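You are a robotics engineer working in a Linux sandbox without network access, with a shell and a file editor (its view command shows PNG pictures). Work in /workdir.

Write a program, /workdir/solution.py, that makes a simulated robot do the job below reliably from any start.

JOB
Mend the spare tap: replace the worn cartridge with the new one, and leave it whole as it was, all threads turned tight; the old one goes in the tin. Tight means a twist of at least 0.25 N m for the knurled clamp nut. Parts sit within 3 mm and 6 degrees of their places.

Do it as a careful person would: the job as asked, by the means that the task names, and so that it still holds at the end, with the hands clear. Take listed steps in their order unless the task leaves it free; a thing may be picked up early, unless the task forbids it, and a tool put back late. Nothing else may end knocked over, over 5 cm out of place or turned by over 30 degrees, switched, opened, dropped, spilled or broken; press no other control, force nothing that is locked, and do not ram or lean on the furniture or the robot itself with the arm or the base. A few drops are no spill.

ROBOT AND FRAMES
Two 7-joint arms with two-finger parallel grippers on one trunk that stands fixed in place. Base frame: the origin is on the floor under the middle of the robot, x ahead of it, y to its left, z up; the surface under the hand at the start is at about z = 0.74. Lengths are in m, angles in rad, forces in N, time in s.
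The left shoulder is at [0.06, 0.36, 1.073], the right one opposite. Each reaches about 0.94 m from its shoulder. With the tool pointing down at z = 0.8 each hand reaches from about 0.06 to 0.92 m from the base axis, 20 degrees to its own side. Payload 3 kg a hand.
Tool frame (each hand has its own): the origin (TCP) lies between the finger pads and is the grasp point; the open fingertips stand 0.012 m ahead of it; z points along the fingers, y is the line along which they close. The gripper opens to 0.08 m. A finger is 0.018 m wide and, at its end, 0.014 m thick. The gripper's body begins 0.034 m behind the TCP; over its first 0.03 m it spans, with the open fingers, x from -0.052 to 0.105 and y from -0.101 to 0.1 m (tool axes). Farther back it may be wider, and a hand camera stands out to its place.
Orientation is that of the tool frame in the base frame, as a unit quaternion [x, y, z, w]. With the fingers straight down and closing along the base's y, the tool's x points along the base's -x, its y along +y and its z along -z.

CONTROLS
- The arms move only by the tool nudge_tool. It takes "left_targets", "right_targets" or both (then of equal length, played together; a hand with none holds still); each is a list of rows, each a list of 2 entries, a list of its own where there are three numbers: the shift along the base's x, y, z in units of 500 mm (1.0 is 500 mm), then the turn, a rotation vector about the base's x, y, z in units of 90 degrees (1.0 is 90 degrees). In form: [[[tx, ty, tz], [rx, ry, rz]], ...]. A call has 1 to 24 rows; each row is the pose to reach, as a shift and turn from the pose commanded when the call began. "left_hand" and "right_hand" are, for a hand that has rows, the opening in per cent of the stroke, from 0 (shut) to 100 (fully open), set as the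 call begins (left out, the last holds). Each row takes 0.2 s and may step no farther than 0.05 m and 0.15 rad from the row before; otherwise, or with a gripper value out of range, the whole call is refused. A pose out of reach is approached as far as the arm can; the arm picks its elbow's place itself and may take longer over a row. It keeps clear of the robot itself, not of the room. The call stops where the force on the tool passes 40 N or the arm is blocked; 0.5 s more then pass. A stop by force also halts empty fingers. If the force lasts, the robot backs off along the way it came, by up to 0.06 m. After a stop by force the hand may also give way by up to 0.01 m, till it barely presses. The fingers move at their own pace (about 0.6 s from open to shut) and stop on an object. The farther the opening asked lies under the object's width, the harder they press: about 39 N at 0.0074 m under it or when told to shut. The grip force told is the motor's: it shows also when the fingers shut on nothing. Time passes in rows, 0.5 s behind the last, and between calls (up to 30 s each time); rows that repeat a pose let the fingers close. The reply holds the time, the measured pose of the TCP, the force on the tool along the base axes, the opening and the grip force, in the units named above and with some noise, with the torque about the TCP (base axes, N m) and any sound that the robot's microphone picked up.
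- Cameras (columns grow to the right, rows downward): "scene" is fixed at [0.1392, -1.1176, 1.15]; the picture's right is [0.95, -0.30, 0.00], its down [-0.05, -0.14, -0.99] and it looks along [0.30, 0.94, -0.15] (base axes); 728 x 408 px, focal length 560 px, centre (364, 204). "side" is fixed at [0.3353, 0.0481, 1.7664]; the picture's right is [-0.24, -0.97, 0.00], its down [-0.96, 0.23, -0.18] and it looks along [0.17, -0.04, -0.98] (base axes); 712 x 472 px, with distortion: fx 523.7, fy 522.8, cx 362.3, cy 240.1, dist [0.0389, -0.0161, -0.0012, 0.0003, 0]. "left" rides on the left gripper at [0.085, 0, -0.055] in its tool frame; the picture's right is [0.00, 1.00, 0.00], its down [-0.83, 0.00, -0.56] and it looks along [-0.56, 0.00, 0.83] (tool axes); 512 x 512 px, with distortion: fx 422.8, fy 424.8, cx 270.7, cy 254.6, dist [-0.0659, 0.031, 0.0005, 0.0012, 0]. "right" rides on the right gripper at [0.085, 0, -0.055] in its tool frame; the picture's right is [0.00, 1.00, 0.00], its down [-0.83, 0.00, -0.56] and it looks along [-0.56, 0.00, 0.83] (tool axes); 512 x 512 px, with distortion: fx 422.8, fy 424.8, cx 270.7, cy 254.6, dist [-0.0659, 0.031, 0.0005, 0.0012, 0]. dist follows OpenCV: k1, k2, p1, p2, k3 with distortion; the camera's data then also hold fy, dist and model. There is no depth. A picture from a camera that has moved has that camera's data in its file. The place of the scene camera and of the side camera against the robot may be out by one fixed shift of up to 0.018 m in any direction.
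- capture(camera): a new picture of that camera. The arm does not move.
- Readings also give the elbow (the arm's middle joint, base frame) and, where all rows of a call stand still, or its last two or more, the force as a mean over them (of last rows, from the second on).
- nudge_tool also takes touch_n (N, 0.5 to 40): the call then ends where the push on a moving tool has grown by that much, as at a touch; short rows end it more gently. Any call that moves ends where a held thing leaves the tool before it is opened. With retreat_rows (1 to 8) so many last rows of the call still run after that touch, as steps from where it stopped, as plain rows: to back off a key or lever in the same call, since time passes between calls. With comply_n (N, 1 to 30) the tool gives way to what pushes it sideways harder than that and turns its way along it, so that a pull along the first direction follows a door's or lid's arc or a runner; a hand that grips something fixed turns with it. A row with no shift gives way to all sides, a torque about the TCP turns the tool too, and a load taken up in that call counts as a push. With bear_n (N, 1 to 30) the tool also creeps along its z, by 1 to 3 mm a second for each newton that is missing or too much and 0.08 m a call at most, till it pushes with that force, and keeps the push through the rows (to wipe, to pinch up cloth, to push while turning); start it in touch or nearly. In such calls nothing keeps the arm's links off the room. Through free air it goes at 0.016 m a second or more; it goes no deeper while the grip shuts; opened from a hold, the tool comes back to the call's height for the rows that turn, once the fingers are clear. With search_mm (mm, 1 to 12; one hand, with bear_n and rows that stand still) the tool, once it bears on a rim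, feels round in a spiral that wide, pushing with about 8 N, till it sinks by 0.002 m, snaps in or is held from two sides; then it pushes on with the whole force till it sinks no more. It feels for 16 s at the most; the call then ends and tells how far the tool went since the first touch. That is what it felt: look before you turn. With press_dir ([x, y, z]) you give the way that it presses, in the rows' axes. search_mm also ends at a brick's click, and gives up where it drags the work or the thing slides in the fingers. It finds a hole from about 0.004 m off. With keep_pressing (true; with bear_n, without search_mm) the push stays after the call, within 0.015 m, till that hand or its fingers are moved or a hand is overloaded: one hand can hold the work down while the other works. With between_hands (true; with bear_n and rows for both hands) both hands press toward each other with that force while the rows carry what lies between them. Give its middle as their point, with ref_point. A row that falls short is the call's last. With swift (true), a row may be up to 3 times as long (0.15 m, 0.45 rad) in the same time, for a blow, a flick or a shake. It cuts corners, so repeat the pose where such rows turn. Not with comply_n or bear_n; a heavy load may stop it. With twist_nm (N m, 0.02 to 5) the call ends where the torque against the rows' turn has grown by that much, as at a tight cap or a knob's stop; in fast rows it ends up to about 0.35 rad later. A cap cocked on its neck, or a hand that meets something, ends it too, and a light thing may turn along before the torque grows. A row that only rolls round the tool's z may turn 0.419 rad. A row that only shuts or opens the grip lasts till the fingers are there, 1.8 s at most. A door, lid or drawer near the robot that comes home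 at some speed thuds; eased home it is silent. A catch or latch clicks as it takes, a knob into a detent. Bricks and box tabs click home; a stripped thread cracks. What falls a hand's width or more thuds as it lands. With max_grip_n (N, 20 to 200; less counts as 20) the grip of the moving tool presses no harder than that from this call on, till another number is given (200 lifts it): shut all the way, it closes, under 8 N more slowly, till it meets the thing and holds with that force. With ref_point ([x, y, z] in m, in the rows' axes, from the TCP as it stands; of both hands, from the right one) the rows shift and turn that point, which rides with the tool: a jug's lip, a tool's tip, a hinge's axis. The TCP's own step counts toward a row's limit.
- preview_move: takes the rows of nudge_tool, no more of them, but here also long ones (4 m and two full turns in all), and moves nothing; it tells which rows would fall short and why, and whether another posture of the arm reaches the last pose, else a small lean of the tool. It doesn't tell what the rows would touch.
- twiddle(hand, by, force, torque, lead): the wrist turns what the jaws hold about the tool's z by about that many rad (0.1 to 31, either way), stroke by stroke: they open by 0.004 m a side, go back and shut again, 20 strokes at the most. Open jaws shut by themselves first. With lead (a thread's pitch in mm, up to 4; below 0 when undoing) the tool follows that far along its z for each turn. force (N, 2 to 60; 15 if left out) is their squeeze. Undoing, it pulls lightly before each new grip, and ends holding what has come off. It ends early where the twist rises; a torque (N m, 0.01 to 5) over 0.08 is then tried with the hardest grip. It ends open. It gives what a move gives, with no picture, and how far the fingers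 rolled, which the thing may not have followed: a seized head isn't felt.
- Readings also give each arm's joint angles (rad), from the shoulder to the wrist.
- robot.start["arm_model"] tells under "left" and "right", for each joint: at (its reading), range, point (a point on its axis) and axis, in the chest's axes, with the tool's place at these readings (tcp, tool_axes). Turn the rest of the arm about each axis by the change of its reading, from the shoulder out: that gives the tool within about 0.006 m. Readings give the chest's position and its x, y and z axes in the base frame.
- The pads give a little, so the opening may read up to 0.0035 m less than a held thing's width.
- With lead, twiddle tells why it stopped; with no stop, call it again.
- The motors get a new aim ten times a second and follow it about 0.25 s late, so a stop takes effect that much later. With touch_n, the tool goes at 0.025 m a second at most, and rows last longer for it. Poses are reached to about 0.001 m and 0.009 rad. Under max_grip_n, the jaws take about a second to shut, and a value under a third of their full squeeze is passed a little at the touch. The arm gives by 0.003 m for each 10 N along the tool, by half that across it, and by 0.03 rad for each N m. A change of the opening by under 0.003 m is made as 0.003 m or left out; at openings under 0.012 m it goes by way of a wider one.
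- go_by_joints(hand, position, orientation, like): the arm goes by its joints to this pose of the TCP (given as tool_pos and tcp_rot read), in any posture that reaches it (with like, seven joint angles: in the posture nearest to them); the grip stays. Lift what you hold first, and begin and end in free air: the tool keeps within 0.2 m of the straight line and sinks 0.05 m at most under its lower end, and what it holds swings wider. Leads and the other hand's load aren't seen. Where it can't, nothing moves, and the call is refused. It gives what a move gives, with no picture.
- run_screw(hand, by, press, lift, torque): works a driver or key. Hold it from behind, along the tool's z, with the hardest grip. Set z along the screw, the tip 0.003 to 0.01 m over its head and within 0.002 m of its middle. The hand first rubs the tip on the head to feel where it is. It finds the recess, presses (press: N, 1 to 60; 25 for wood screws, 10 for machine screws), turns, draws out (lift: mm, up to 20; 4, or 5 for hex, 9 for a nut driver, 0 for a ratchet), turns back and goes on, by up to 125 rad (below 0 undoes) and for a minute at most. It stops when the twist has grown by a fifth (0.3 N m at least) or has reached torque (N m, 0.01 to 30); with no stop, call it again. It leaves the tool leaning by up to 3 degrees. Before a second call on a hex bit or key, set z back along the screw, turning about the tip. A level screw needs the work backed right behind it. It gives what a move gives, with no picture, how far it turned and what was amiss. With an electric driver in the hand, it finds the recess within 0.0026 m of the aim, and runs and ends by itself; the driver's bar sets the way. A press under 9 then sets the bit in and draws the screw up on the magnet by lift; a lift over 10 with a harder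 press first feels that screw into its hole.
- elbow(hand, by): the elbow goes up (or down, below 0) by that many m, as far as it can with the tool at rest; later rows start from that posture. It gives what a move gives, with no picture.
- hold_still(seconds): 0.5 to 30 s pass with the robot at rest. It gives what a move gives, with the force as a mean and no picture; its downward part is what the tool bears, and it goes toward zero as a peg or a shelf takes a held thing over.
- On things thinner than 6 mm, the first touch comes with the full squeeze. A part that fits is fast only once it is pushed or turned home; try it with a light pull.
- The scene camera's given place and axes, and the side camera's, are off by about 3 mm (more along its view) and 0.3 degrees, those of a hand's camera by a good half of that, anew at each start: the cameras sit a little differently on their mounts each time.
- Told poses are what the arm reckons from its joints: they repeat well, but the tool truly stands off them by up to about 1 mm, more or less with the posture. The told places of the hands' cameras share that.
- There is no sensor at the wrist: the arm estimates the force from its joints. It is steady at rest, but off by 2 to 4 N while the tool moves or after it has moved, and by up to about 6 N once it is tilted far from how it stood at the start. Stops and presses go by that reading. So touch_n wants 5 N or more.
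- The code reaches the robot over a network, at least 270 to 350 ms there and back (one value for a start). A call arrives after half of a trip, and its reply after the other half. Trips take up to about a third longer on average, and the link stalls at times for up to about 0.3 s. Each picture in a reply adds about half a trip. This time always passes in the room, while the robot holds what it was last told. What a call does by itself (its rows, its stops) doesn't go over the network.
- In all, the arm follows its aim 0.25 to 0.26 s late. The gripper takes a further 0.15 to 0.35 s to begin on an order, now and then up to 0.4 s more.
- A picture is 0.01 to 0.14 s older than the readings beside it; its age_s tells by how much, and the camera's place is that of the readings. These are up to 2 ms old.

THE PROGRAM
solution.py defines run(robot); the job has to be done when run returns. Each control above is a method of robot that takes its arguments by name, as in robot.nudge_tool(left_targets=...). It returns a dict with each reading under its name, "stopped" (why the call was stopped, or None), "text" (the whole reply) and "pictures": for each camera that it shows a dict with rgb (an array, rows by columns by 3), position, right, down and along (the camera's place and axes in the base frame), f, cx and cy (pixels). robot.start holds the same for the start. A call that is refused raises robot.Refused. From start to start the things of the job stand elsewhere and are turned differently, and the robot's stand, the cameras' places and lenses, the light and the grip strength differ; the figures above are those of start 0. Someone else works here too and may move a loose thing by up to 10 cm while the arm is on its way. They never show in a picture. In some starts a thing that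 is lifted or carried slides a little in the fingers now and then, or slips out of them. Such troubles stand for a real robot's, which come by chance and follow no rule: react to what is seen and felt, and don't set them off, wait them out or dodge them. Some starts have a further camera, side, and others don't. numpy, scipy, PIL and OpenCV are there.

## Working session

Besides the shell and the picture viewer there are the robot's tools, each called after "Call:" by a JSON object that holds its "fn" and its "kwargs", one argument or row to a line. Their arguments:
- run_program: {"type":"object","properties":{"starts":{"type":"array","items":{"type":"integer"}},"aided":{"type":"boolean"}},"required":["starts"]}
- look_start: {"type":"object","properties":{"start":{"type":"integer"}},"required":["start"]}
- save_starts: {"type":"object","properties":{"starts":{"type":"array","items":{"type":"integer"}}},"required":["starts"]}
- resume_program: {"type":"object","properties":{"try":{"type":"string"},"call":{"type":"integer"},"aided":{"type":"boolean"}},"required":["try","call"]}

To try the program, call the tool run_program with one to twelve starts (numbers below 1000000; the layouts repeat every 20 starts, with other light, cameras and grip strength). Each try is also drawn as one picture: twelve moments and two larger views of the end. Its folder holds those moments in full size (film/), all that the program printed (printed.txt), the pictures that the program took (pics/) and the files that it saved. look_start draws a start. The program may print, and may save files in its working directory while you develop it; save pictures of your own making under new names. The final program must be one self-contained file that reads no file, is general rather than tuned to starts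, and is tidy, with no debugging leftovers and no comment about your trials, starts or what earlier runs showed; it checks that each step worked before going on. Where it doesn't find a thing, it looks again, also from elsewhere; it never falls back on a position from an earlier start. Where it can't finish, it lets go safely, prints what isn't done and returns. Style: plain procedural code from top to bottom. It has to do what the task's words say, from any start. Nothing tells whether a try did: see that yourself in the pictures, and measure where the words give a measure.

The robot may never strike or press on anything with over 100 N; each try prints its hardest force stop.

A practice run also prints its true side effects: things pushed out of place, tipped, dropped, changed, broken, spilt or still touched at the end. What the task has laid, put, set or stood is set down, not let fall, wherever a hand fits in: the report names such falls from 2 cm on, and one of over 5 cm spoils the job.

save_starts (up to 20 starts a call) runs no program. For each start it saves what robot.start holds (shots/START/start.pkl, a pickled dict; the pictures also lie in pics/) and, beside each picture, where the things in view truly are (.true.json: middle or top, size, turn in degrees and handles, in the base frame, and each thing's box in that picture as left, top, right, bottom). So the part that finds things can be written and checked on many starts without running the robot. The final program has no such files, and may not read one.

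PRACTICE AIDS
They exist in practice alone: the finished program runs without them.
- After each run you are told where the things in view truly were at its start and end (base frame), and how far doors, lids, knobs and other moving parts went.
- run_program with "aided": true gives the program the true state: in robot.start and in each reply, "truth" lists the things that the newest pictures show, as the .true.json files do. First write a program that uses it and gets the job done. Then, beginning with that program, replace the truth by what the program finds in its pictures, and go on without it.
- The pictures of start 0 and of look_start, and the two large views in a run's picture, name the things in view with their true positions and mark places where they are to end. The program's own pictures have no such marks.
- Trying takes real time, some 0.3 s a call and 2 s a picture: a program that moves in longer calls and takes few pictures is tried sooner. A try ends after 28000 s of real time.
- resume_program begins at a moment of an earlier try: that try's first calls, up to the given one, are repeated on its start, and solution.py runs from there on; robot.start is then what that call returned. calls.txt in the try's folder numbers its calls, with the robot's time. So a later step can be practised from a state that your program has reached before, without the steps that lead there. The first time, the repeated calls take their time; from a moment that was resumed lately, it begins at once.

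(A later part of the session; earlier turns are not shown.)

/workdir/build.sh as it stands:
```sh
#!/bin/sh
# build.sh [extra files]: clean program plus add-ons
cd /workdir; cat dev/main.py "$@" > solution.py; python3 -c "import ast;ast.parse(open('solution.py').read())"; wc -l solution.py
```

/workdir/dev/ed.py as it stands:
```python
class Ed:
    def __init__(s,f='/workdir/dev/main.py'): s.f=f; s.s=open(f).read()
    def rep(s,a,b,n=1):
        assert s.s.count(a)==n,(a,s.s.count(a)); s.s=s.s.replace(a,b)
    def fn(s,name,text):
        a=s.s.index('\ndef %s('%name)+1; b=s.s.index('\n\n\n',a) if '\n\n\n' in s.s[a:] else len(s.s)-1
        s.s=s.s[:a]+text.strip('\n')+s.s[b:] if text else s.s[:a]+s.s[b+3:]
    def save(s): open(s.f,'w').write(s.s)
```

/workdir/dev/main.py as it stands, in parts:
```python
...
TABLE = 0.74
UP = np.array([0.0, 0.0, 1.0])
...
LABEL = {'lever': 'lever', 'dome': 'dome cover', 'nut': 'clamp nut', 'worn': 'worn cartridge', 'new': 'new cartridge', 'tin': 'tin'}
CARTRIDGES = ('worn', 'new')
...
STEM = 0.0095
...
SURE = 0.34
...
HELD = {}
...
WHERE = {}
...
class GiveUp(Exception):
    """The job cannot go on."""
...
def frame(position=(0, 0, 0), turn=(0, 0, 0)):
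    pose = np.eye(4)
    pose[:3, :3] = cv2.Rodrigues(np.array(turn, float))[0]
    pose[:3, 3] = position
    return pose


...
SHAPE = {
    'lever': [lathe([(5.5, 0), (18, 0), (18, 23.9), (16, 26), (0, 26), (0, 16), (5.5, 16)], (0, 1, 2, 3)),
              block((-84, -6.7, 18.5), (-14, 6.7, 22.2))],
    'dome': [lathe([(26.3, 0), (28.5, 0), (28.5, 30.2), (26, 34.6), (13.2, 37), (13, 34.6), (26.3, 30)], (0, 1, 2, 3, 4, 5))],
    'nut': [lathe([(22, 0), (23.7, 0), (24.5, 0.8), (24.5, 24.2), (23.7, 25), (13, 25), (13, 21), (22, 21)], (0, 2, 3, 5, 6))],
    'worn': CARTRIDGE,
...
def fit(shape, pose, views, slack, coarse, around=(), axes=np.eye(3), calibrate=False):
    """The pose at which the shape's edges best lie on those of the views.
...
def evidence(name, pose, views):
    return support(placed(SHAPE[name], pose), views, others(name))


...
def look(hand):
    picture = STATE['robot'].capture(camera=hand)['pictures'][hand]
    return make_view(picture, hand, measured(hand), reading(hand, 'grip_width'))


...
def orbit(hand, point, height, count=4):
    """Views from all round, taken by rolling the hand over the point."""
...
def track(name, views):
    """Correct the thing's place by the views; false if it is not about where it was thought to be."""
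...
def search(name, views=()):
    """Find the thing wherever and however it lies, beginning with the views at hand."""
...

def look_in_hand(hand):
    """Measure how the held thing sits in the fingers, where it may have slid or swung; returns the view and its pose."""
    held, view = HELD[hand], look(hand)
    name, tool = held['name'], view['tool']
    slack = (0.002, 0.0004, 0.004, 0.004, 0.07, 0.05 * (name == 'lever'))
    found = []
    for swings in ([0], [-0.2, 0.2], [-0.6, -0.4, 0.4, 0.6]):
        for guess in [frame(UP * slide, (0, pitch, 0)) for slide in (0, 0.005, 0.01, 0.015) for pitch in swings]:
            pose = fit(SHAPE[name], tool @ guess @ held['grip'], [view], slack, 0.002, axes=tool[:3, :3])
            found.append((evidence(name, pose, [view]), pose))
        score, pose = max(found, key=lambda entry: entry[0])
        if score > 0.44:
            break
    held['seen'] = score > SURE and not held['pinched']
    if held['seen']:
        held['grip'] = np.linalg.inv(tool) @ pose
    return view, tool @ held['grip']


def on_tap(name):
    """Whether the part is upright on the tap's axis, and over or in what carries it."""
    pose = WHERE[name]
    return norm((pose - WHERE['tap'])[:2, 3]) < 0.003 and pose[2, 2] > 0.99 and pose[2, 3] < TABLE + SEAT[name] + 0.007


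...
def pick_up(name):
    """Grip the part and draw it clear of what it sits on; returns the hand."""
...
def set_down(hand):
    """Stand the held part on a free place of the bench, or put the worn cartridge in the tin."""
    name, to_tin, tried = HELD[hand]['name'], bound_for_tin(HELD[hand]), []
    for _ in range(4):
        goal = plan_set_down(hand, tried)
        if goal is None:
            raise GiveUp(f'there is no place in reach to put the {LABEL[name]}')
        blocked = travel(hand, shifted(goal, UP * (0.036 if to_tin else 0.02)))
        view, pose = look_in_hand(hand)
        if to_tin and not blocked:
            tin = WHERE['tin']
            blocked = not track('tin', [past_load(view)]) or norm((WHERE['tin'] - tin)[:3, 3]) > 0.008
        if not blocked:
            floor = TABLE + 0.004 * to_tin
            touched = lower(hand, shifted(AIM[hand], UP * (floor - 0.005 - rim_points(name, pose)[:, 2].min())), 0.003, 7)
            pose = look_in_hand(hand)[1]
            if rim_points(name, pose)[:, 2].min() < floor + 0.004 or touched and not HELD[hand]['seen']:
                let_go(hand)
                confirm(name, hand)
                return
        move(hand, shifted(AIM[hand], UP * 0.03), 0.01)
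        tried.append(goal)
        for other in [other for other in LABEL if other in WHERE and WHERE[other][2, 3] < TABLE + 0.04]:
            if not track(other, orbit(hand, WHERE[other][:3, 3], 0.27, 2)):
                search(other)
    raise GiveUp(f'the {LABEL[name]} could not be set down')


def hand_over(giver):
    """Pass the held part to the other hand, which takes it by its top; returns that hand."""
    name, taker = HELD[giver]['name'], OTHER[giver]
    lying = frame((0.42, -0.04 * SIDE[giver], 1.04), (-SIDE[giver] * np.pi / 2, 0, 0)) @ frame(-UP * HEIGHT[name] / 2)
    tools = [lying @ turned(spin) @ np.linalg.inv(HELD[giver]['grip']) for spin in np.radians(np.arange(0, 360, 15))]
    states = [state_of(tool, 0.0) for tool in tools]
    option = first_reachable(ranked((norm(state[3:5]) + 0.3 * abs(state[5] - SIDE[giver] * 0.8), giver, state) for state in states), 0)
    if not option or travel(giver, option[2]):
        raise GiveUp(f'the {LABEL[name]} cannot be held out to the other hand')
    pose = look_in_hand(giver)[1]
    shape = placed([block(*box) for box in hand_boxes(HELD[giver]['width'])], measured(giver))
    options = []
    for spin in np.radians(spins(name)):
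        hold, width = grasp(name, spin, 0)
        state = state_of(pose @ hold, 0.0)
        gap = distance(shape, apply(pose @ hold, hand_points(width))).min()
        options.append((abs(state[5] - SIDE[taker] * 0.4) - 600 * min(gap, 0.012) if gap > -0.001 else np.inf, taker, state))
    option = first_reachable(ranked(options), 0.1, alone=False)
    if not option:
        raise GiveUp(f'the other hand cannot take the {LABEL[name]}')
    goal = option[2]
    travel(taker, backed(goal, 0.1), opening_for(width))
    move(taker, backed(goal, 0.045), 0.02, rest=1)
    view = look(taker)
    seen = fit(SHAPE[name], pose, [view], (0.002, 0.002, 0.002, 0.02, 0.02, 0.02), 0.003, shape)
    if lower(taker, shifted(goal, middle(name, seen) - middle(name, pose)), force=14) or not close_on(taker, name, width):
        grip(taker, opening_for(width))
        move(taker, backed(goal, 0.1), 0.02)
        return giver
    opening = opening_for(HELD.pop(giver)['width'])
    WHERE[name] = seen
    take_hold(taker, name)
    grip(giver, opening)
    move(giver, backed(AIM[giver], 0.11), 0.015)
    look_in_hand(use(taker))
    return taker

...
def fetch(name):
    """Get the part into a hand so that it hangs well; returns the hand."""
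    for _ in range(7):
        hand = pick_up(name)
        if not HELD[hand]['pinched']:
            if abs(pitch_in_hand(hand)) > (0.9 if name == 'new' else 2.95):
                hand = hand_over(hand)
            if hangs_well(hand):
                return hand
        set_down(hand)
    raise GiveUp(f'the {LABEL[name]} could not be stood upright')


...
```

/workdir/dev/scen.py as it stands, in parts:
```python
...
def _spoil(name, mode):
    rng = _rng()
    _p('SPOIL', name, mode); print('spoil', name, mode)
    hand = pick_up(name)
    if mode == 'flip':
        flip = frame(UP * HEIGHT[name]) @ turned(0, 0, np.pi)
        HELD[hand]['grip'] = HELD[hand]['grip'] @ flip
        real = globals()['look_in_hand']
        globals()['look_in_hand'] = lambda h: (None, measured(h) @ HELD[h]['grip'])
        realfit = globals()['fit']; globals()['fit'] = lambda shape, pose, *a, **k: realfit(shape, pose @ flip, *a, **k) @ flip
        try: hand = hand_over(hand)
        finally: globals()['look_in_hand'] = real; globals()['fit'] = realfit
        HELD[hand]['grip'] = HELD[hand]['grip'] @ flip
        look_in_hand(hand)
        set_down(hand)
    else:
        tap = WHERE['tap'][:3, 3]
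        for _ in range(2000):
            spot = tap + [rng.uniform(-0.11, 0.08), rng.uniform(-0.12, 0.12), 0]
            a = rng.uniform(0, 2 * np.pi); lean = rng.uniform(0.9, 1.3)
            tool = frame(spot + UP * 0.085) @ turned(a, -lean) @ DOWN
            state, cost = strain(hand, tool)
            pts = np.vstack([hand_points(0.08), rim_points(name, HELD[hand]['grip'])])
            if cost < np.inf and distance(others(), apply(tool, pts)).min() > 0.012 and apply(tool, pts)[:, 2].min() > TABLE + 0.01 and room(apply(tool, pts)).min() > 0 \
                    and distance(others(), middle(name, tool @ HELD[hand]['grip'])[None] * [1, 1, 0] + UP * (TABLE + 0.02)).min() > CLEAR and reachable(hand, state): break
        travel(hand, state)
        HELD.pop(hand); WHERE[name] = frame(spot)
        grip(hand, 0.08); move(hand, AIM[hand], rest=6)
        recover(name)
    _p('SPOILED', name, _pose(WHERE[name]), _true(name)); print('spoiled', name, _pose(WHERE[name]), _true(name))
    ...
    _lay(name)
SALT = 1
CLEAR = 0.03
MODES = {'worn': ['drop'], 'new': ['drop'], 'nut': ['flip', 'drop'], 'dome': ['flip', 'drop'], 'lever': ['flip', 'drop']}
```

```bash
cd /workdir && python3 - <<'E'
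import sys; sys.path.insert(0,'dev')
from ed import Ed
e=Ed()
e.rep('''takes it by its top; returns that hand."""''','''takes it by its top; returns the hand that then holds it."""''')
e.rep("        raise GiveUp(f'the {LABEL[name]} cannot be held out to the other hand')","        return giver")
e.rep("        raise GiveUp(f'the other hand cannot take the {LABEL[name]}')","        return giver")
e.rep("(0.9 if name == 'new' else 2.95)","(1.2 if name == 'new' else 2.8)")
e.fn('look_in_hand','''
def look_in_hand(hand):
    """Measure how the held thing sits in the fingers, where it may have slid or swung; returns the view and its pose.

    Too little is to be seen of a thing that is only pinched, or of a cartridge that is held by its body.
    """
    held, view = HELD[hand], look(hand)
    name, tool = held['name'], view['tool']
    held['seen'] = False
    if held['pinched'] or name in CARTRIDGES and held['width'] > 2 * STEM:
        return view, tool @ held['grip']
    slack = (0.002, 0.0004, 0.004, 0.004, 0.07, 0.05 * (name == 'lever'))
    found = []
    for swings in ([0], [-0.2, 0.2], [-0.6, -0.4, 0.4, 0.6]):
        for guess in [frame(UP * slide, (0, pitch, 0)) for slide in (0, 0.005, 0.01, 0.015) for pitch in swings]:
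            pose = fit(SHAPE[name], tool @ guess @ held['grip'], [view], slack, 0.002, axes=tool[:3, :3])
            found.append((evidence(name, pose, [view]), pose))
        score, pose = max(found, key=lambda entry: entry[0])
        if score > 0.44:
            break
    if score > SURE:
        held.update(seen=True, grip=np.linalg.inv(tool) @ pose)
    return view, tool @ held['grip']
''')
e.rep('''        for other in [other for other in LABEL if other in WHERE and WHERE[other][2, 3] < TABLE + 0.04]:
            if not track(other, orbit(hand, WHERE[other][:3, 3], 0.27, 2)):
                search(other)
''','''        if to_tin:
            search('tin')
        else:
            for other in [other for other in LABEL if other in WHERE and WHERE[other][2, 3] < TABLE + 0.04]:
                if not track(other, orbit(hand, WHERE[other][:3, 3], 0.27, 2)):
                    search(other)
''')
e.save()
e=Ed('dev/scen.py')
e.rep("    hand = pick_up(name)\n","""    real_spins = spins
    if name == 'lever' and mode == 'flip': globals()['spins'] = lambda n: [34, -34, 146, 214]
    try: hand = pick_up(name)
    finally: globals()['spins'] = real_spins
""")
e.rep("SALT = 1","SALT = 2")
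e.rep("'worn': ['drop']","'worn': ['drop', '']")
e.save()
E
sed -n '/^def search/,/^def confirm/p' dev/main.py | head -8; ./build.sh dev/dbg.py dev/scen.py
```

```text
def search(name, views=()):
    """Find the thing wherever and however it lies, beginning with the views at hand."""
    tap = WHERE['tap'][:3, 3]
    last = WHERE.get(name, WHERE['tap'])[:3, 3]
    places = [last, tap] + [tap + [x, y, 0] for x in (-0.13, 0.1) for y in (-0.15, 0.15)]
    for place in places:
        views = views or orbit(nearest_hand(place), place, 0.3)
        spots = likely(name, spots_near(place, 0.3), views)
1586 solution.py
```

Call:
{"fn": "run_program", "kwargs": {
  "starts": [5,6,7,8,9,10],
  "aided": true
}}

```text
start 5: the program ran to its end; ended at 798 s after 491 calls; force stops 1, the hardest at 40 N; side effects: none; picture: runs/029_start5/film.png
truly, at the start (base frame, m): new cartridge middle [0.347, -0.05, 0.776], turned 147.0 degrees; dome cover middle [0.533, 0.0, 0.842], turned -90.0 degrees; spare tap lever middle [0.5, 0.0, 0.876], turned -90.0 degrees; scrap tray top [0.534, 0.119, 0.744], turned -168.0 degrees; swivel spout middle [0.48, 0.282, 0.825], turned -90.0 degrees; filter housing middle [0.623, 0.29, 0.798], turned -90.0 degrees; filter housing middle [0.623, 0.38, 0.798], turned -90.0 degrees; spout holder middle [0.498, 0.282, 0.751], turned -90.0 degrees; tin middle [0.534, 0.119, 0.753], turned -168.0 degrees; filter housing middle [0.623, 0.47, 0.798], turned -90.0 degrees; centring ring middle [0.383, 0.294, 0.746], turned -90.0 degrees; leaflet middle [0.772, -0.006, 0.873], turned -86.0 degrees; centring ring middle [0.383, 0.372, 0.746], turned -90.0 degrees; filter base middle [0.503, 0.51, 0.763], turned -90.0 degrees
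truly, at the end (base frame, m): new cartridge middle [0.533, 0.0, 0.841], turned 14.0 degrees; knurled clamp nut middle [0.46, -0.002, 0.753], turned 43.0 degrees; dome cover middle [0.544, -0.129, 0.759], turned 156.0 degrees; spare tap lever middle [0.417, -0.152, 0.753], turned -36.0 degrees; worn cartridge middle [0.538, 0.118, 0.78], turned -26.0 degrees; scrap tray top [0.534, 0.119, 0.744], turned -168.0 degrees; swivel spout middle [0.48, 0.282, 0.825], turned -90.0 degrees; centring ring middle [0.383, 0.372, 0.746], turned -90.0 degrees; centring ring middle [0.383, 0.45, 0.746], turned -90.0 degrees; centring ring middle [0.383, 0.294, 0.746], turned -90.0 degrees; housing seal middle [0.383, 0.551, 0.743], turned -90.0 degrees; filter base middle [0.503, 0.51, 0.763], turned -90.0 degrees; filter housing middle [0.623, 0.38, 0.798], turned -90.0 degrees; spout holder middle [0.498, 0.282, 0.751], turned -90.0 degrees; filter housing middle [0.623, 0.47, 0.798], turned -90.0 degrees; filter housing middle [0.623, 0.29, 0.798], turned -90.0 degrees
truly, parts that move: brown pizza box left lid wing turns from 90 (shut) to 0 (open) degrees: 0 at the start, 0 to 0 on the way, 0 at the end; brown pizza box left back ear turns from 90 (shut) to 0 (open) degrees: 0 at the start, 0 to 0 on the way, 0 at the end; brown pizza box lid flap turns from 90 (shut) to 0 (open) degrees: 0 at the start, 0 to 0 on the way, 0 at the end; brown pizza box lid turns from 90 (shut) to 0 (open) degrees: 0 at the start, 0 to 0 on the way, 0 at the end
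spoil new drop
spoiled new [0.4402 0.1473 0.7582] tilt 91.1 yaw 91.6 TRUE [0.439, 0.111, 0.758] foot 0.733 tilt 90 yaw -90.0
spoil nut flip
Stopped: there is no place in reach to put the clamp nut. Not done: fit the clamp nut, fit the dome cover, fit the lever, see that the worn cartridge is in the tin.

start 6: the program ran to its end; ended at 350 s after 189 calls; force stops 1, the hardest at 43 N; side effects: none; picture: runs/029_start6/film.png
truly, at the start (base frame, m): new cartridge middle [0.631, -0.012, 0.776], turned -133.0 degrees; dome cover middle [0.533, -0.1, 0.842], turned -90.0 degrees; spare tap lever middle [0.5, -0.1, 0.876], turned -90.0 degrees; scrap tray top [0.598, -0.235, 0.744], turned -90.0 degrees; swivel spout middle [0.48, 0.182, 0.825], turned -90.0 degrees; tin middle [0.598, -0.235, 0.753], turned -90.0 degrees; brown pizza box lid flap middle [0.685, -0.431, 0.741], turned to 0.0 degrees (shut 90.0, open 0.0); brown pizza box left lid wing middle [0.579, -0.54, 0.741], turned to 0.0 degrees (shut 90.0, open 0.0); centring ring middle [0.383, 0.194, 0.746], turned -90.0 degrees; spout holder middle [0.498, 0.182, 0.751], turned -90.0 degrees; filter housing middle [0.623, 0.19, 0.798], turned -90.0 degrees; brown pizza box lid middle [0.685, -0.543, 0.741], turned to 0.0 degrees (shut 90.0, open 0.0); centring ring middle [0.383, 0.272, 0.746], turned -90.0 degrees; filter housing middle [0.623, 0.28, 0.798], turned -90.0 degrees; brown pizza box right lid wing middle [0.792, -0.54, 0.741], turned to 0.0 degrees (shut 90.0, open 0.0)
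truly, at the end (base frame, m): new cartridge middle [0.616, -0.162, 0.758], turned 95.0 degrees; knurled clamp nut middle [0.463, -0.218, 0.753], turned -136.0 degrees; dome cover middle [0.403, -0.139, 0.759], turned 6.0 degrees; spare tap lever middle [0.439, 0.016, 0.753], turned -45.0 degrees; worn cartridge middle [0.597, -0.233, 0.78], turned 154.0 degrees; scrap tray top [0.598, -0.235, 0.744], turned -90.0 degrees; centring ring middle [0.383, 0.35, 0.746], turned -90.0 degrees; housing seal middle [0.383, 0.451, 0.743], turned -90.0 degrees; filter base middle [0.503, 0.41, 0.763], turned -90.0 degrees; centring ring middle [0.383, 0.272, 0.746], turned -90.0 degrees; swivel spout middle [0.48, 0.182, 0.825], turned -90.0 degrees; housing seal middle [0.383, 0.538, 0.743], turned -90.0 degrees; filter housing middle [0.623, 0.37, 0.798], turned -90.0 degrees; centring ring middle [0.383, 0.194, 0.746], turned -90.0 degrees; filter housing middle [0.623, 0.28, 0.798], turned -90.0 degrees; carbon cartridge middle [0.623, 0.487, 0.795], turned -90.0 degrees
truly, parts that move: brown pizza box lid flap turns from 90 (shut) to 0 (open) degrees: 0 at the start, 0 to 0 on the way, 0 at the end; brown pizza box left lid wing turns from 90 (shut) to 0 (open) degrees: 0 at the start, 0 to 0 on the way, 0 at the end; brown pizza box lid turns from 90 (shut) to 0 (open) degrees: 0 at the start, 0 to 0 on the way, 0 at the end; brown pizza box right lid wing turns from 90 (shut) to 0 (open) degrees: 0 at the start, 0 to 0 on the way, 0 at the end
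spoil new drop
spoiled new [ 0.6508 -0.1588  0.758 ] tilt 90.8 yaw 11.5 TRUE [0.616, -0.162, 0.758] foot 0.736 tilt 90 yaw 185.0
Stopped: there is no room to grip the new cartridge where it lies. Not done: fit the new cartridge, fit the clamp nut, fit the dome cover, fit the lever, see that the worn cartridge is in the tin.

start 7: the program ran to its end; ended at 803 s after 497 calls; force stops 0; side effects: none; picture: runs/029_start7/film.png
truly, at the start (base frame, m): new cartridge middle [0.608, 0.23, 0.776], turned -172.0 degrees; dome cover middle [0.533, 0.05, 0.842], turned -90.0 degrees; spare tap lever middle [0.5, 0.05, 0.876], turned -90.0 degrees; scrap tray top [0.598, -0.085, 0.744], turned -90.0 degrees; filter housing middle [0.623, 0.34, 0.798], turned -90.0 degrees; brown pizza box lid flap middle [0.685, -0.281, 0.741], turned to 0.0 degrees (shut 90.0, open 0.0); swivel spout middle [0.48, 0.332, 0.825], turned -90.0 degrees; tin middle [0.598, -0.085, 0.753], turned -90.0 degrees; filter housing middle [0.623, 0.43, 0.798], turned -90.0 degrees; brown pizza box lid middle [0.685, -0.393, 0.741], turned to 0.0 degrees (shut 90.0, open 0.0); leaflet middle [0.837, 0.06, 0.873], turned -77.0 degrees; brown pizza box left lid wing middle [0.578, -0.39, 0.741], turned to 0.0 degrees (shut 90.0, open 0.0); brown pizza box right lid wing middle [0.792, -0.39, 0.741], turned to 0.0 degrees (shut 90.0, open 0.0); filter housing middle [0.623, 0.52, 0.798], turned -90.0 degrees; spout holder middle [0.498, 0.332, 0.751], turned -90.0 degrees
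truly, at the end (base frame, m): new cartridge middle [0.533, 0.05, 0.841], turned -115.0 degrees; knurled clamp nut middle [0.532, -0.031, 0.753], turned 92.0 degrees; dome cover middle [0.403, 0.101, 0.759], turned -159.0 degrees; spare tap lever middle [0.437, 0.219, 0.753], turned -150.0 degrees; worn cartridge middle [0.603, -0.085, 0.78], turned -91.0 degrees; scrap tray top [0.606, -0.085, 0.744], turned -96.0 degrees; swivel spout middle [0.48, 0.332, 0.825], turned -90.0 degrees; centring ring middle [0.383, 0.422, 0.746], turned -90.0 degrees; centring ring middle [0.383, 0.344, 0.746], turned -90.0 degrees; centring ring middle [0.383, 0.5, 0.746], turned -90.0 degrees; spout holder middle [0.498, 0.332, 0.751], turned -90.0 degrees; filter housing middle [0.623, 0.43, 0.798], turned -90.0 degrees; filter housing middle [0.623, 0.34, 0.798], turned -90.0 degrees; filter base middle [0.503, 0.56, 0.763], turned -90.0 degrees; housing seal middle [0.383, 0.601, 0.743], turned -90.0 degrees; filter housing middle [0.623, 0.52, 0.798], turned -90.0 degrees
truly, parts that move: brown pizza box lid flap turns from 90 (shut) to 0 (open) degrees: 0 at the start, 0 to 0 on the way, 0 at the end; brown pizza box lid turns from 90 (shut) to 0 (open) degrees: 0 at the start, 0 to 0 on the way, 0 at the end; brown pizza box left lid wing turns from 90 (shut) to 0 (open) degrees: 0 at the start, 0 to 0 on the way, 0 at the end; brown pizza box right lid wing turns from 90 (shut) to 0 (open) degrees: 0 at the start, 0 to 0 on the way, 0 at the end; brown pizza box left back ear turns from 90 (shut) to 0 (open) degrees: 0 at the start, 0 to 0 on the way, 0 at the end; brown pizza box back wall turns from 90 (shut) to 0 (open) degrees: -0 at the start, -0 to -0 on the way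, -0 at the end
spoil new drop
spoiled new [ 0.4403 -0.0114  0.7582] tilt 91.1 yaw -149.7 TRUE [0.468, 0.011, 0.758] foot 0.734 tilt 90 yaw 218.0
spoil nut drop
spoiled nut [ 0.5207 -0.0351  0.74  ] tilt 0.0 yaw -0.0 TRUE [0.521, -0.036, 0.753] foot 0.740 tilt 0 yaw 178.0
Stopped: there is no room to grip the clamp nut where it lies. Not done: fit the clamp nut, fit the dome cover, fit the lever, see that the worn cartridge is in the tin.

start 8: the program ran to its end; ended at 1454 s after 789 calls; force stops 0; side effects: none; picture: runs/029_start8/film.png
truly, at the start (base frame, m): new cartridge middle [0.564, 0.115, 0.776], turned -42.0 degrees; dome cover middle [0.483, 0.05, 0.842], turned -90.0 degrees; spare tap lever middle [0.45, 0.05, 0.876], turned -90.0 degrees; scrap tray top [0.429, 0.219, 0.744], turned -115.0 degrees; swivel spout middle [0.43, 0.332, 0.825], turned -90.0 degrees; filter housing middle [0.573, 0.34, 0.798], turned -90.0 degrees; filter housing middle [0.573, 0.43, 0.798], turned -90.0 degrees; spout holder middle [0.448, 0.332, 0.751], turned -90.0 degrees; filter housing middle [0.573, 0.52, 0.798], turned -90.0 degrees; centring ring middle [0.333, 0.344, 0.746], turned -90.0 degrees; centring ring middle [0.333, 0.422, 0.746], turned -90.0 degrees; tin middle [0.429, 0.219, 0.753], turned -115.0 degrees; brown pizza box lid flap middle [0.635, -0.281, 0.741], turned to 0.0 degrees (shut 90.0, open 0.0); centring ring middle [0.333, 0.5, 0.746], turned -90.0 degrees; filter base middle [0.453, 0.56, 0.763], turned -90.0 degrees; brown pizza box left lid wing middle [0.528, -0.39, 0.741], turned to 0.0 degrees (shut 90.0, open 0.0)
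truly, at the end (base frame, m): new cartridge middle [0.483, 0.05, 0.841], turned -57.0 degrees; dome cover middle [0.483, 0.05, 0.842], turned 172.0 degrees; spare tap lever middle [0.45, 0.05, 0.876], turned -90.0 degrees; worn cartridge middle [0.427, 0.217, 0.761], turned 156.0 degrees; scrap tray top [0.429, 0.219, 0.744], turned -115.0 degrees; swivel spout middle [0.43, 0.332, 0.825], turned -90.0 degrees; centring ring middle [0.333, 0.422, 0.746], turned -90.0 degrees; centring ring middle [0.333, 0.344, 0.746], turned -90.0 degrees; filter housing middle [0.573, 0.43, 0.798], turned -90.0 degrees; centring ring middle [0.333, 0.5, 0.746], turned -90.0 degrees; filter housing middle [0.573, 0.34, 0.798], turned -90.0 degrees; spout holder middle [0.448, 0.332, 0.751], turned -90.0 degrees; filter housing middle [0.573, 0.52, 0.798], turned -90.0 degrees; filter base middle [0.453, 0.56, 0.763], turned -90.0 degrees; brown pizza box left lid wing middle [0.528, -0.39, 0.741], turned to 0.0 degrees (shut 90.0, open 0.0); tin middle [0.429, 0.219, 0.753], turned -115.0 degrees
truly, parts that move: brown pizza box lid flap turns from 90 (shut) to 0 (open) degrees: 0 at the start, 0 to 0 on the way, 0 at the end; brown pizza box left lid wing turns from 90 (shut) to 0 (open) degrees: 0 at the start, 0 to 0 on the way, 0 at the end; brown pizza box lid turns from 90 (shut) to 0 (open) degrees: 0 at the start, 0 to 0 on the way, 0 at the end; brown pizza box left side turns from 90 (shut) to 0 (open) degrees: 0 at the start, 0 to 0 on the way, 0 at the end; brown pizza box back wall turns from 90 (shut) to 0 (open) degrees: -0 at the start, -0 to -0 on the way, -0 at the end; brown pizza box right lid wing turns from 90 (shut) to 0 (open) degrees: 0 at the start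, 0 to 0 on the way, 0 at the end; brown pizza box left back ear turns from 90 (shut) to 0 (open) degrees: 0 at the start, 0 to 0 on the way, 0 at the end
spoil worn drop
spoiled worn [ 0.394  -0.0404  0.7588] tilt 91.9 yaw -104.4 TRUE [0.404, -0.006, 0.758] foot 0.733 tilt 90 yaw 255.0
spoil new drop
spoiled new [ 0.4217 -0.0197  0.7582] tilt 91.0 yaw 132.4 TRUE [0.446, -0.046, 0.758] foot 0.733 tilt 90 yaw -48.0
spoil nut flip
spoiled nut [ 0.6114 -0.0682  0.7655] tilt 179.9 yaw 154.5 TRUE [0.612, -0.068, 0.753] foot 0.740 tilt 180 yaw 269.0
spoil dome flip
spoiled dome [ 0.3804 -0.0883  0.7771] tilt 180.0 yaw 95.0 TRUE [0.38, -0.089, 0.758] foot 0.740 tilt 180 yaw -86.0
spoil lever flip
spoiled lever [ 0.3933 -0.0871  0.7633] tilt 176.3 yaw 32.2 TRUE [0.365, -0.106, 0.753] foot 0.740 tilt 180 yaw 211.0
The tap is mended, and the worn cartridge is in the tin.

start 9: the program ran to its end; ended at 1244 s after 663 calls; force stops 0; side effects: st worn was dropped, not set down; picture: runs/029_start9/film.png
truly, at the start (base frame, m): new cartridge middle [0.508, 0.205, 0.776], turned 115.0 degrees; dome cover middle [0.483, 0.05, 0.842], turned -90.0 degrees; spare tap lever middle [0.45, 0.05, 0.876], turned -90.0 degrees; scrap tray top [0.548, -0.085, 0.744], turned -90.0 degrees; swivel spout middle [0.431, 0.332, 0.825], turned -90.0 degrees; tin middle [0.548, -0.085, 0.753], turned -90.0 degrees; filter housing middle [0.573, 0.34, 0.798], turned -90.0 degrees; filter housing middle [0.573, 0.43, 0.798], turned -90.0 degrees; brown pizza box lid flap middle [0.635, -0.281, 0.741], turned to 0.0 degrees (shut 90.0, open 0.0); filter housing middle [0.573, 0.52, 0.798], turned -90.0 degrees; brown pizza box left lid wing middle [0.528,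 -0.39, 0.741], turned to 0.0 degrees (shut 90.0, open 0.0); brown pizza box lid middle [0.635, -0.393, 0.741], turned to 0.0 degrees (shut 90.0, open 0.0); spout holder middle [0.448, 0.332, 0.751], turned -90.0 degrees; leaflet middle [0.776, 0.058, 0.873], turned -97.0 degrees; centring ring middle [0.333, 0.344, 0.746], turned -90.0 degrees; centring ring middle [0.333, 0.422, 0.746], turned -90.0 degrees
truly, at the end (base frame, m): new cartridge middle [0.483, 0.05, 0.841], turned -120.0 degrees; dome cover middle [0.483, 0.05, 0.842], turned 35.0 degrees; spare tap lever middle [0.45, 0.05, 0.876], turned -90.0 degrees; worn cartridge middle [0.556, -0.11, 0.761], turned -90.0 degrees; scrap tray top [0.547, -0.086, 0.744], turned -91.0 degrees; swivel spout middle [0.431, 0.332, 0.825], turned -90.0 degrees; centring ring middle [0.333, 0.422, 0.746], turned -90.0 degrees; centring ring middle [0.333, 0.344, 0.746], turned -90.0 degrees; filter housing middle [0.573, 0.43, 0.798], turned -90.0 degrees; filter housing middle [0.573, 0.34, 0.798], turned -90.0 degrees; spout holder middle [0.448, 0.332, 0.751], turned -90.0 degrees; filter housing middle [0.573, 0.52, 0.798], turned -90.0 degrees; filter base middle [0.453, 0.56, 0.763], turned -90.0 degrees; brown pizza box left lid wing middle [0.528, -0.39, 0.741], turned to 0.0 degrees (shut 90.0, open 0.0); brown pizza box left back ear middle [0.519, -0.51, 0.741], turned to 0.0 degrees (shut 90.0, open 0.0); brown pizza box lid middle [0.635, -0.393, 0.741], turned to 0.0 degrees (shut 90.0, open 0.0)
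truly, parts that move: brown pizza box lid flap turns from 90 (shut) to 0 (open) degrees: 0 at the start, 0 to 0 on the way, 0 at the end; brown pizza box left lid wing turns from 90 (shut) to 0 (open) degrees: 0 at the start, 0 to 0 on the way, 0 at the end; brown pizza box lid turns from 90 (shut) to 0 (open) degrees: 0 at the start, 0 to 0 on the way, 0 at the end; brown pizza box right lid wing turns from 90 (shut) to 0 (open) degrees: 0 at the start, 0 to 0 on the way, 0 at the end; brown pizza box left back ear turns from 90 (shut) to 0 (open) degrees: 0 at the start, 0 to 0 on the way, 0 at the end; brown pizza box left side turns from 90 (shut) to 0 (open) degrees: 0 at the start, 0 to 0 on the way, 0 at the end; brown pizza box back wall turns from 90 (shut) to 0 (open) degrees: -0 at the start, -0 to -0 on the way, -0 at the end
spoil worn drop
spoiled worn [ 0.5913 -0.1106  0.7616] tilt 91.0 yaw -0.7 TRUE [0.556, -0.11, 0.761] foot 0.738 tilt 90 yaw 0.0
spoil new drop
spoiled new [0.3819 0.1264 0.7583] tilt 91.2 yaw 102.2 TRUE [0.393, 0.092, 0.758] foot 0.734 tilt 90 yaw -73.0
spoil nut flip
spoiled nut [0.3623 0.0297 0.7654] tilt 179.9 yaw 150.3 TRUE [0.362, 0.03, 0.753] foot 0.740 tilt 180 yaw 265.0
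spoil dome flip
spoiled dome [ 0.3811 -0.0902  0.7774] tilt 179.9 yaw -89.8 TRUE [0.382, -0.09, 0.758] foot 0.740 tilt 180 yaw 90.0
spoil lever flip
spoiled lever [ 0.4007 -0.0816  0.7634] tilt 180.0 yaw 64.8 TRUE [0.386, -0.111, 0.753] foot 0.740 tilt 180 yaw 244.0
The tap is mended, and the worn cartridge is in the tin.

start 10: the program ran to its end; ended at 1280 s after 667 calls; force stops 0; side effects: none; picture: runs/029_start10/film.png
truly, at the start (base frame, m): new cartridge middle [0.495, 0.173, 0.776], turned 71.0 degrees; dome cover middle [0.483, 0.0, 0.842], turned -90.0 degrees; spare tap lever middle [0.45, 0.0, 0.876], turned -90.0 degrees; scrap tray top [0.548, -0.135, 0.744], turned -90.0 degrees; swivel spout middle [0.43, 0.282, 0.825], turned -90.0 degrees; filter housing middle [0.573, 0.29, 0.798], turned -90.0 degrees; filter housing middle [0.573, 0.38, 0.798], turned -90.0 degrees; spout holder middle [0.448, 0.282, 0.751], turned -90.0 degrees; filter housing middle [0.573, 0.47, 0.798], turned -90.0 degrees; brown pizza box lid flap middle [0.635, -0.331, 0.741], turned to 0.0 degrees (shut 90.0, open 0.0); centring ring middle [0.333, 0.294, 0.746], turned -90.0 degrees; tin middle [0.548, -0.135, 0.753], turned -90.0 degrees; centring ring middle [0.333, 0.372, 0.746], turned -90.0 degrees; brown pizza box left lid wing middle [0.529, -0.44, 0.741], turned to 0.0 degrees (shut 90.0, open 0.0); brown pizza box lid middle [0.635, -0.443, 0.741], turned to 0.0 degrees (shut 90.0, open 0.0)
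truly, at the end (base frame, m): new cartridge middle [0.483, 0.0, 0.841], turned -124.0 degrees; dome cover middle [0.483, 0.0, 0.842], turned -109.0 degrees; spare tap lever middle [0.45, 0.0, 0.876], turned -90.0 degrees; worn cartridge middle [0.514, -0.171, 0.778], turned -176.0 degrees; scrap tray top [0.546, -0.14, 0.744], turned -87.0 degrees; swivel spout middle [0.43, 0.282, 0.825], turned -90.0 degrees; centring ring middle [0.333, 0.372, 0.746], turned -90.0 degrees; centring ring middle [0.333, 0.45, 0.746], turned -90.0 degrees; filter housing middle [0.573, 0.38, 0.798], turned -90.0 degrees; centring ring middle [0.333, 0.294, 0.746], turned -90.0 degrees; filter housing middle [0.573, 0.47, 0.798], turned -90.0 degrees; filter base middle [0.453, 0.51, 0.763], turned -90.0 degrees; filter housing middle [0.573, 0.29, 0.798], turned -90.0 degrees; spout holder middle [0.448, 0.282, 0.751], turned -90.0 degrees; housing seal middle [0.333, 0.551, 0.743], turned -90.0 degrees; brown pizza box left lid wing middle [0.529, -0.44, 0.741], turned to 0.0 degrees (shut 90.0, open 0.0)
truly, parts that move: brown pizza box lid flap turns from 90 (shut) to 0 (open) degrees: 0 at the start, 0 to 0 on the way, 0 at the end; brown pizza box left lid wing turns from 90 (shut) to 0 (open) degrees: 0 at the start, 0 to 0 on the way, 0 at the end; brown pizza box lid turns from 90 (shut) to 0 (open) degrees: 0 at the start, 0 to 0 on the way, 0 at the end; brown pizza box left back ear turns from 90 (shut) to 0 (open) degrees: 0 at the start, 0 to 0 on the way, 0 at the end; brown pizza box right lid wing turns from 90 (shut) to 0 (open) degrees: 0 at the start, 0 to 0 on the way, 0 at the end
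spoil worn drop
spoiled worn [ 0.5162 -0.141   0.7569] tilt 55.5 yaw -92.3 TRUE [0.514, -0.171, 0.778] foot 0.740 tilt 56 yaw -86.0
spoil new drop
spoiled new [0.4205 0.0701 0.7582] tilt 91.1 yaw 51.4 TRUE [0.4, 0.041, 0.757] foot 0.737 tilt 90 yaw 234.0
spoil nut flip
spoiled nut [0.5131 0.1386 0.7649] tilt 180.0 yaw -0.3 TRUE [0.514, 0.139, 0.753] foot 0.740 tilt 180 yaw 112.0
spoil dome flip
spoiled dome [ 0.3531 -0.0307  0.7767] tilt 179.9 yaw 29.5 TRUE [0.353, -0.031, 0.758] foot 0.740 tilt 180 yaw -71.0
spoil lever flip
spoiled lever [0.3842 0.1387 0.7659] tilt 180.0 yaw 154.8 TRUE [0.414, 0.124, 0.753] foot 0.740 tilt 180 yaw -27.0
The tap is mended, and the worn cartridge is in the tin.
```

```bash
cd /workdir; ls; ls runs | tail -12; cat build.sh; wc -l dev/main.py; cat lg.sh
```

```text
build.sh
dev
lg.sh
mont.py
pics
runs
shots
solution.py
start0
summ.py
027_start2
027_start36
028_start1
028_start2
028_start3
028_start4
029_start10
029_start5
029_start6
029_start7
029_start8
029_start9
#!/bin/sh
# build.sh [extra files]: clean program plus add-ons
cd /workdir; cat dev/main.py "$@" > solution.py; python3 -c "import ast;ast.parse(open('solution.py').read())"; wc -l solution.py
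1464 dev/main.py
#!/bin/sh
# lg.sh run : short story of a run
f=$(ls -d /workdir/runs/$1*)/log.txt
grep -E 'search|recover|hand_over|!!|False|^ > |fit_on|Error|File|clings.*True' $f | grep -vE 'reachable|, False\]|clings.*False|heard: (snap|pop) *$|< fit_on|torque grew' | sed -E 's/ +/ /g; s/mv (.) \[[^]]*\] e \[[^]]*\] \[[^]]*\]/mv \1/' | cut -c1-${2:-190} | head -${3:-40}
```

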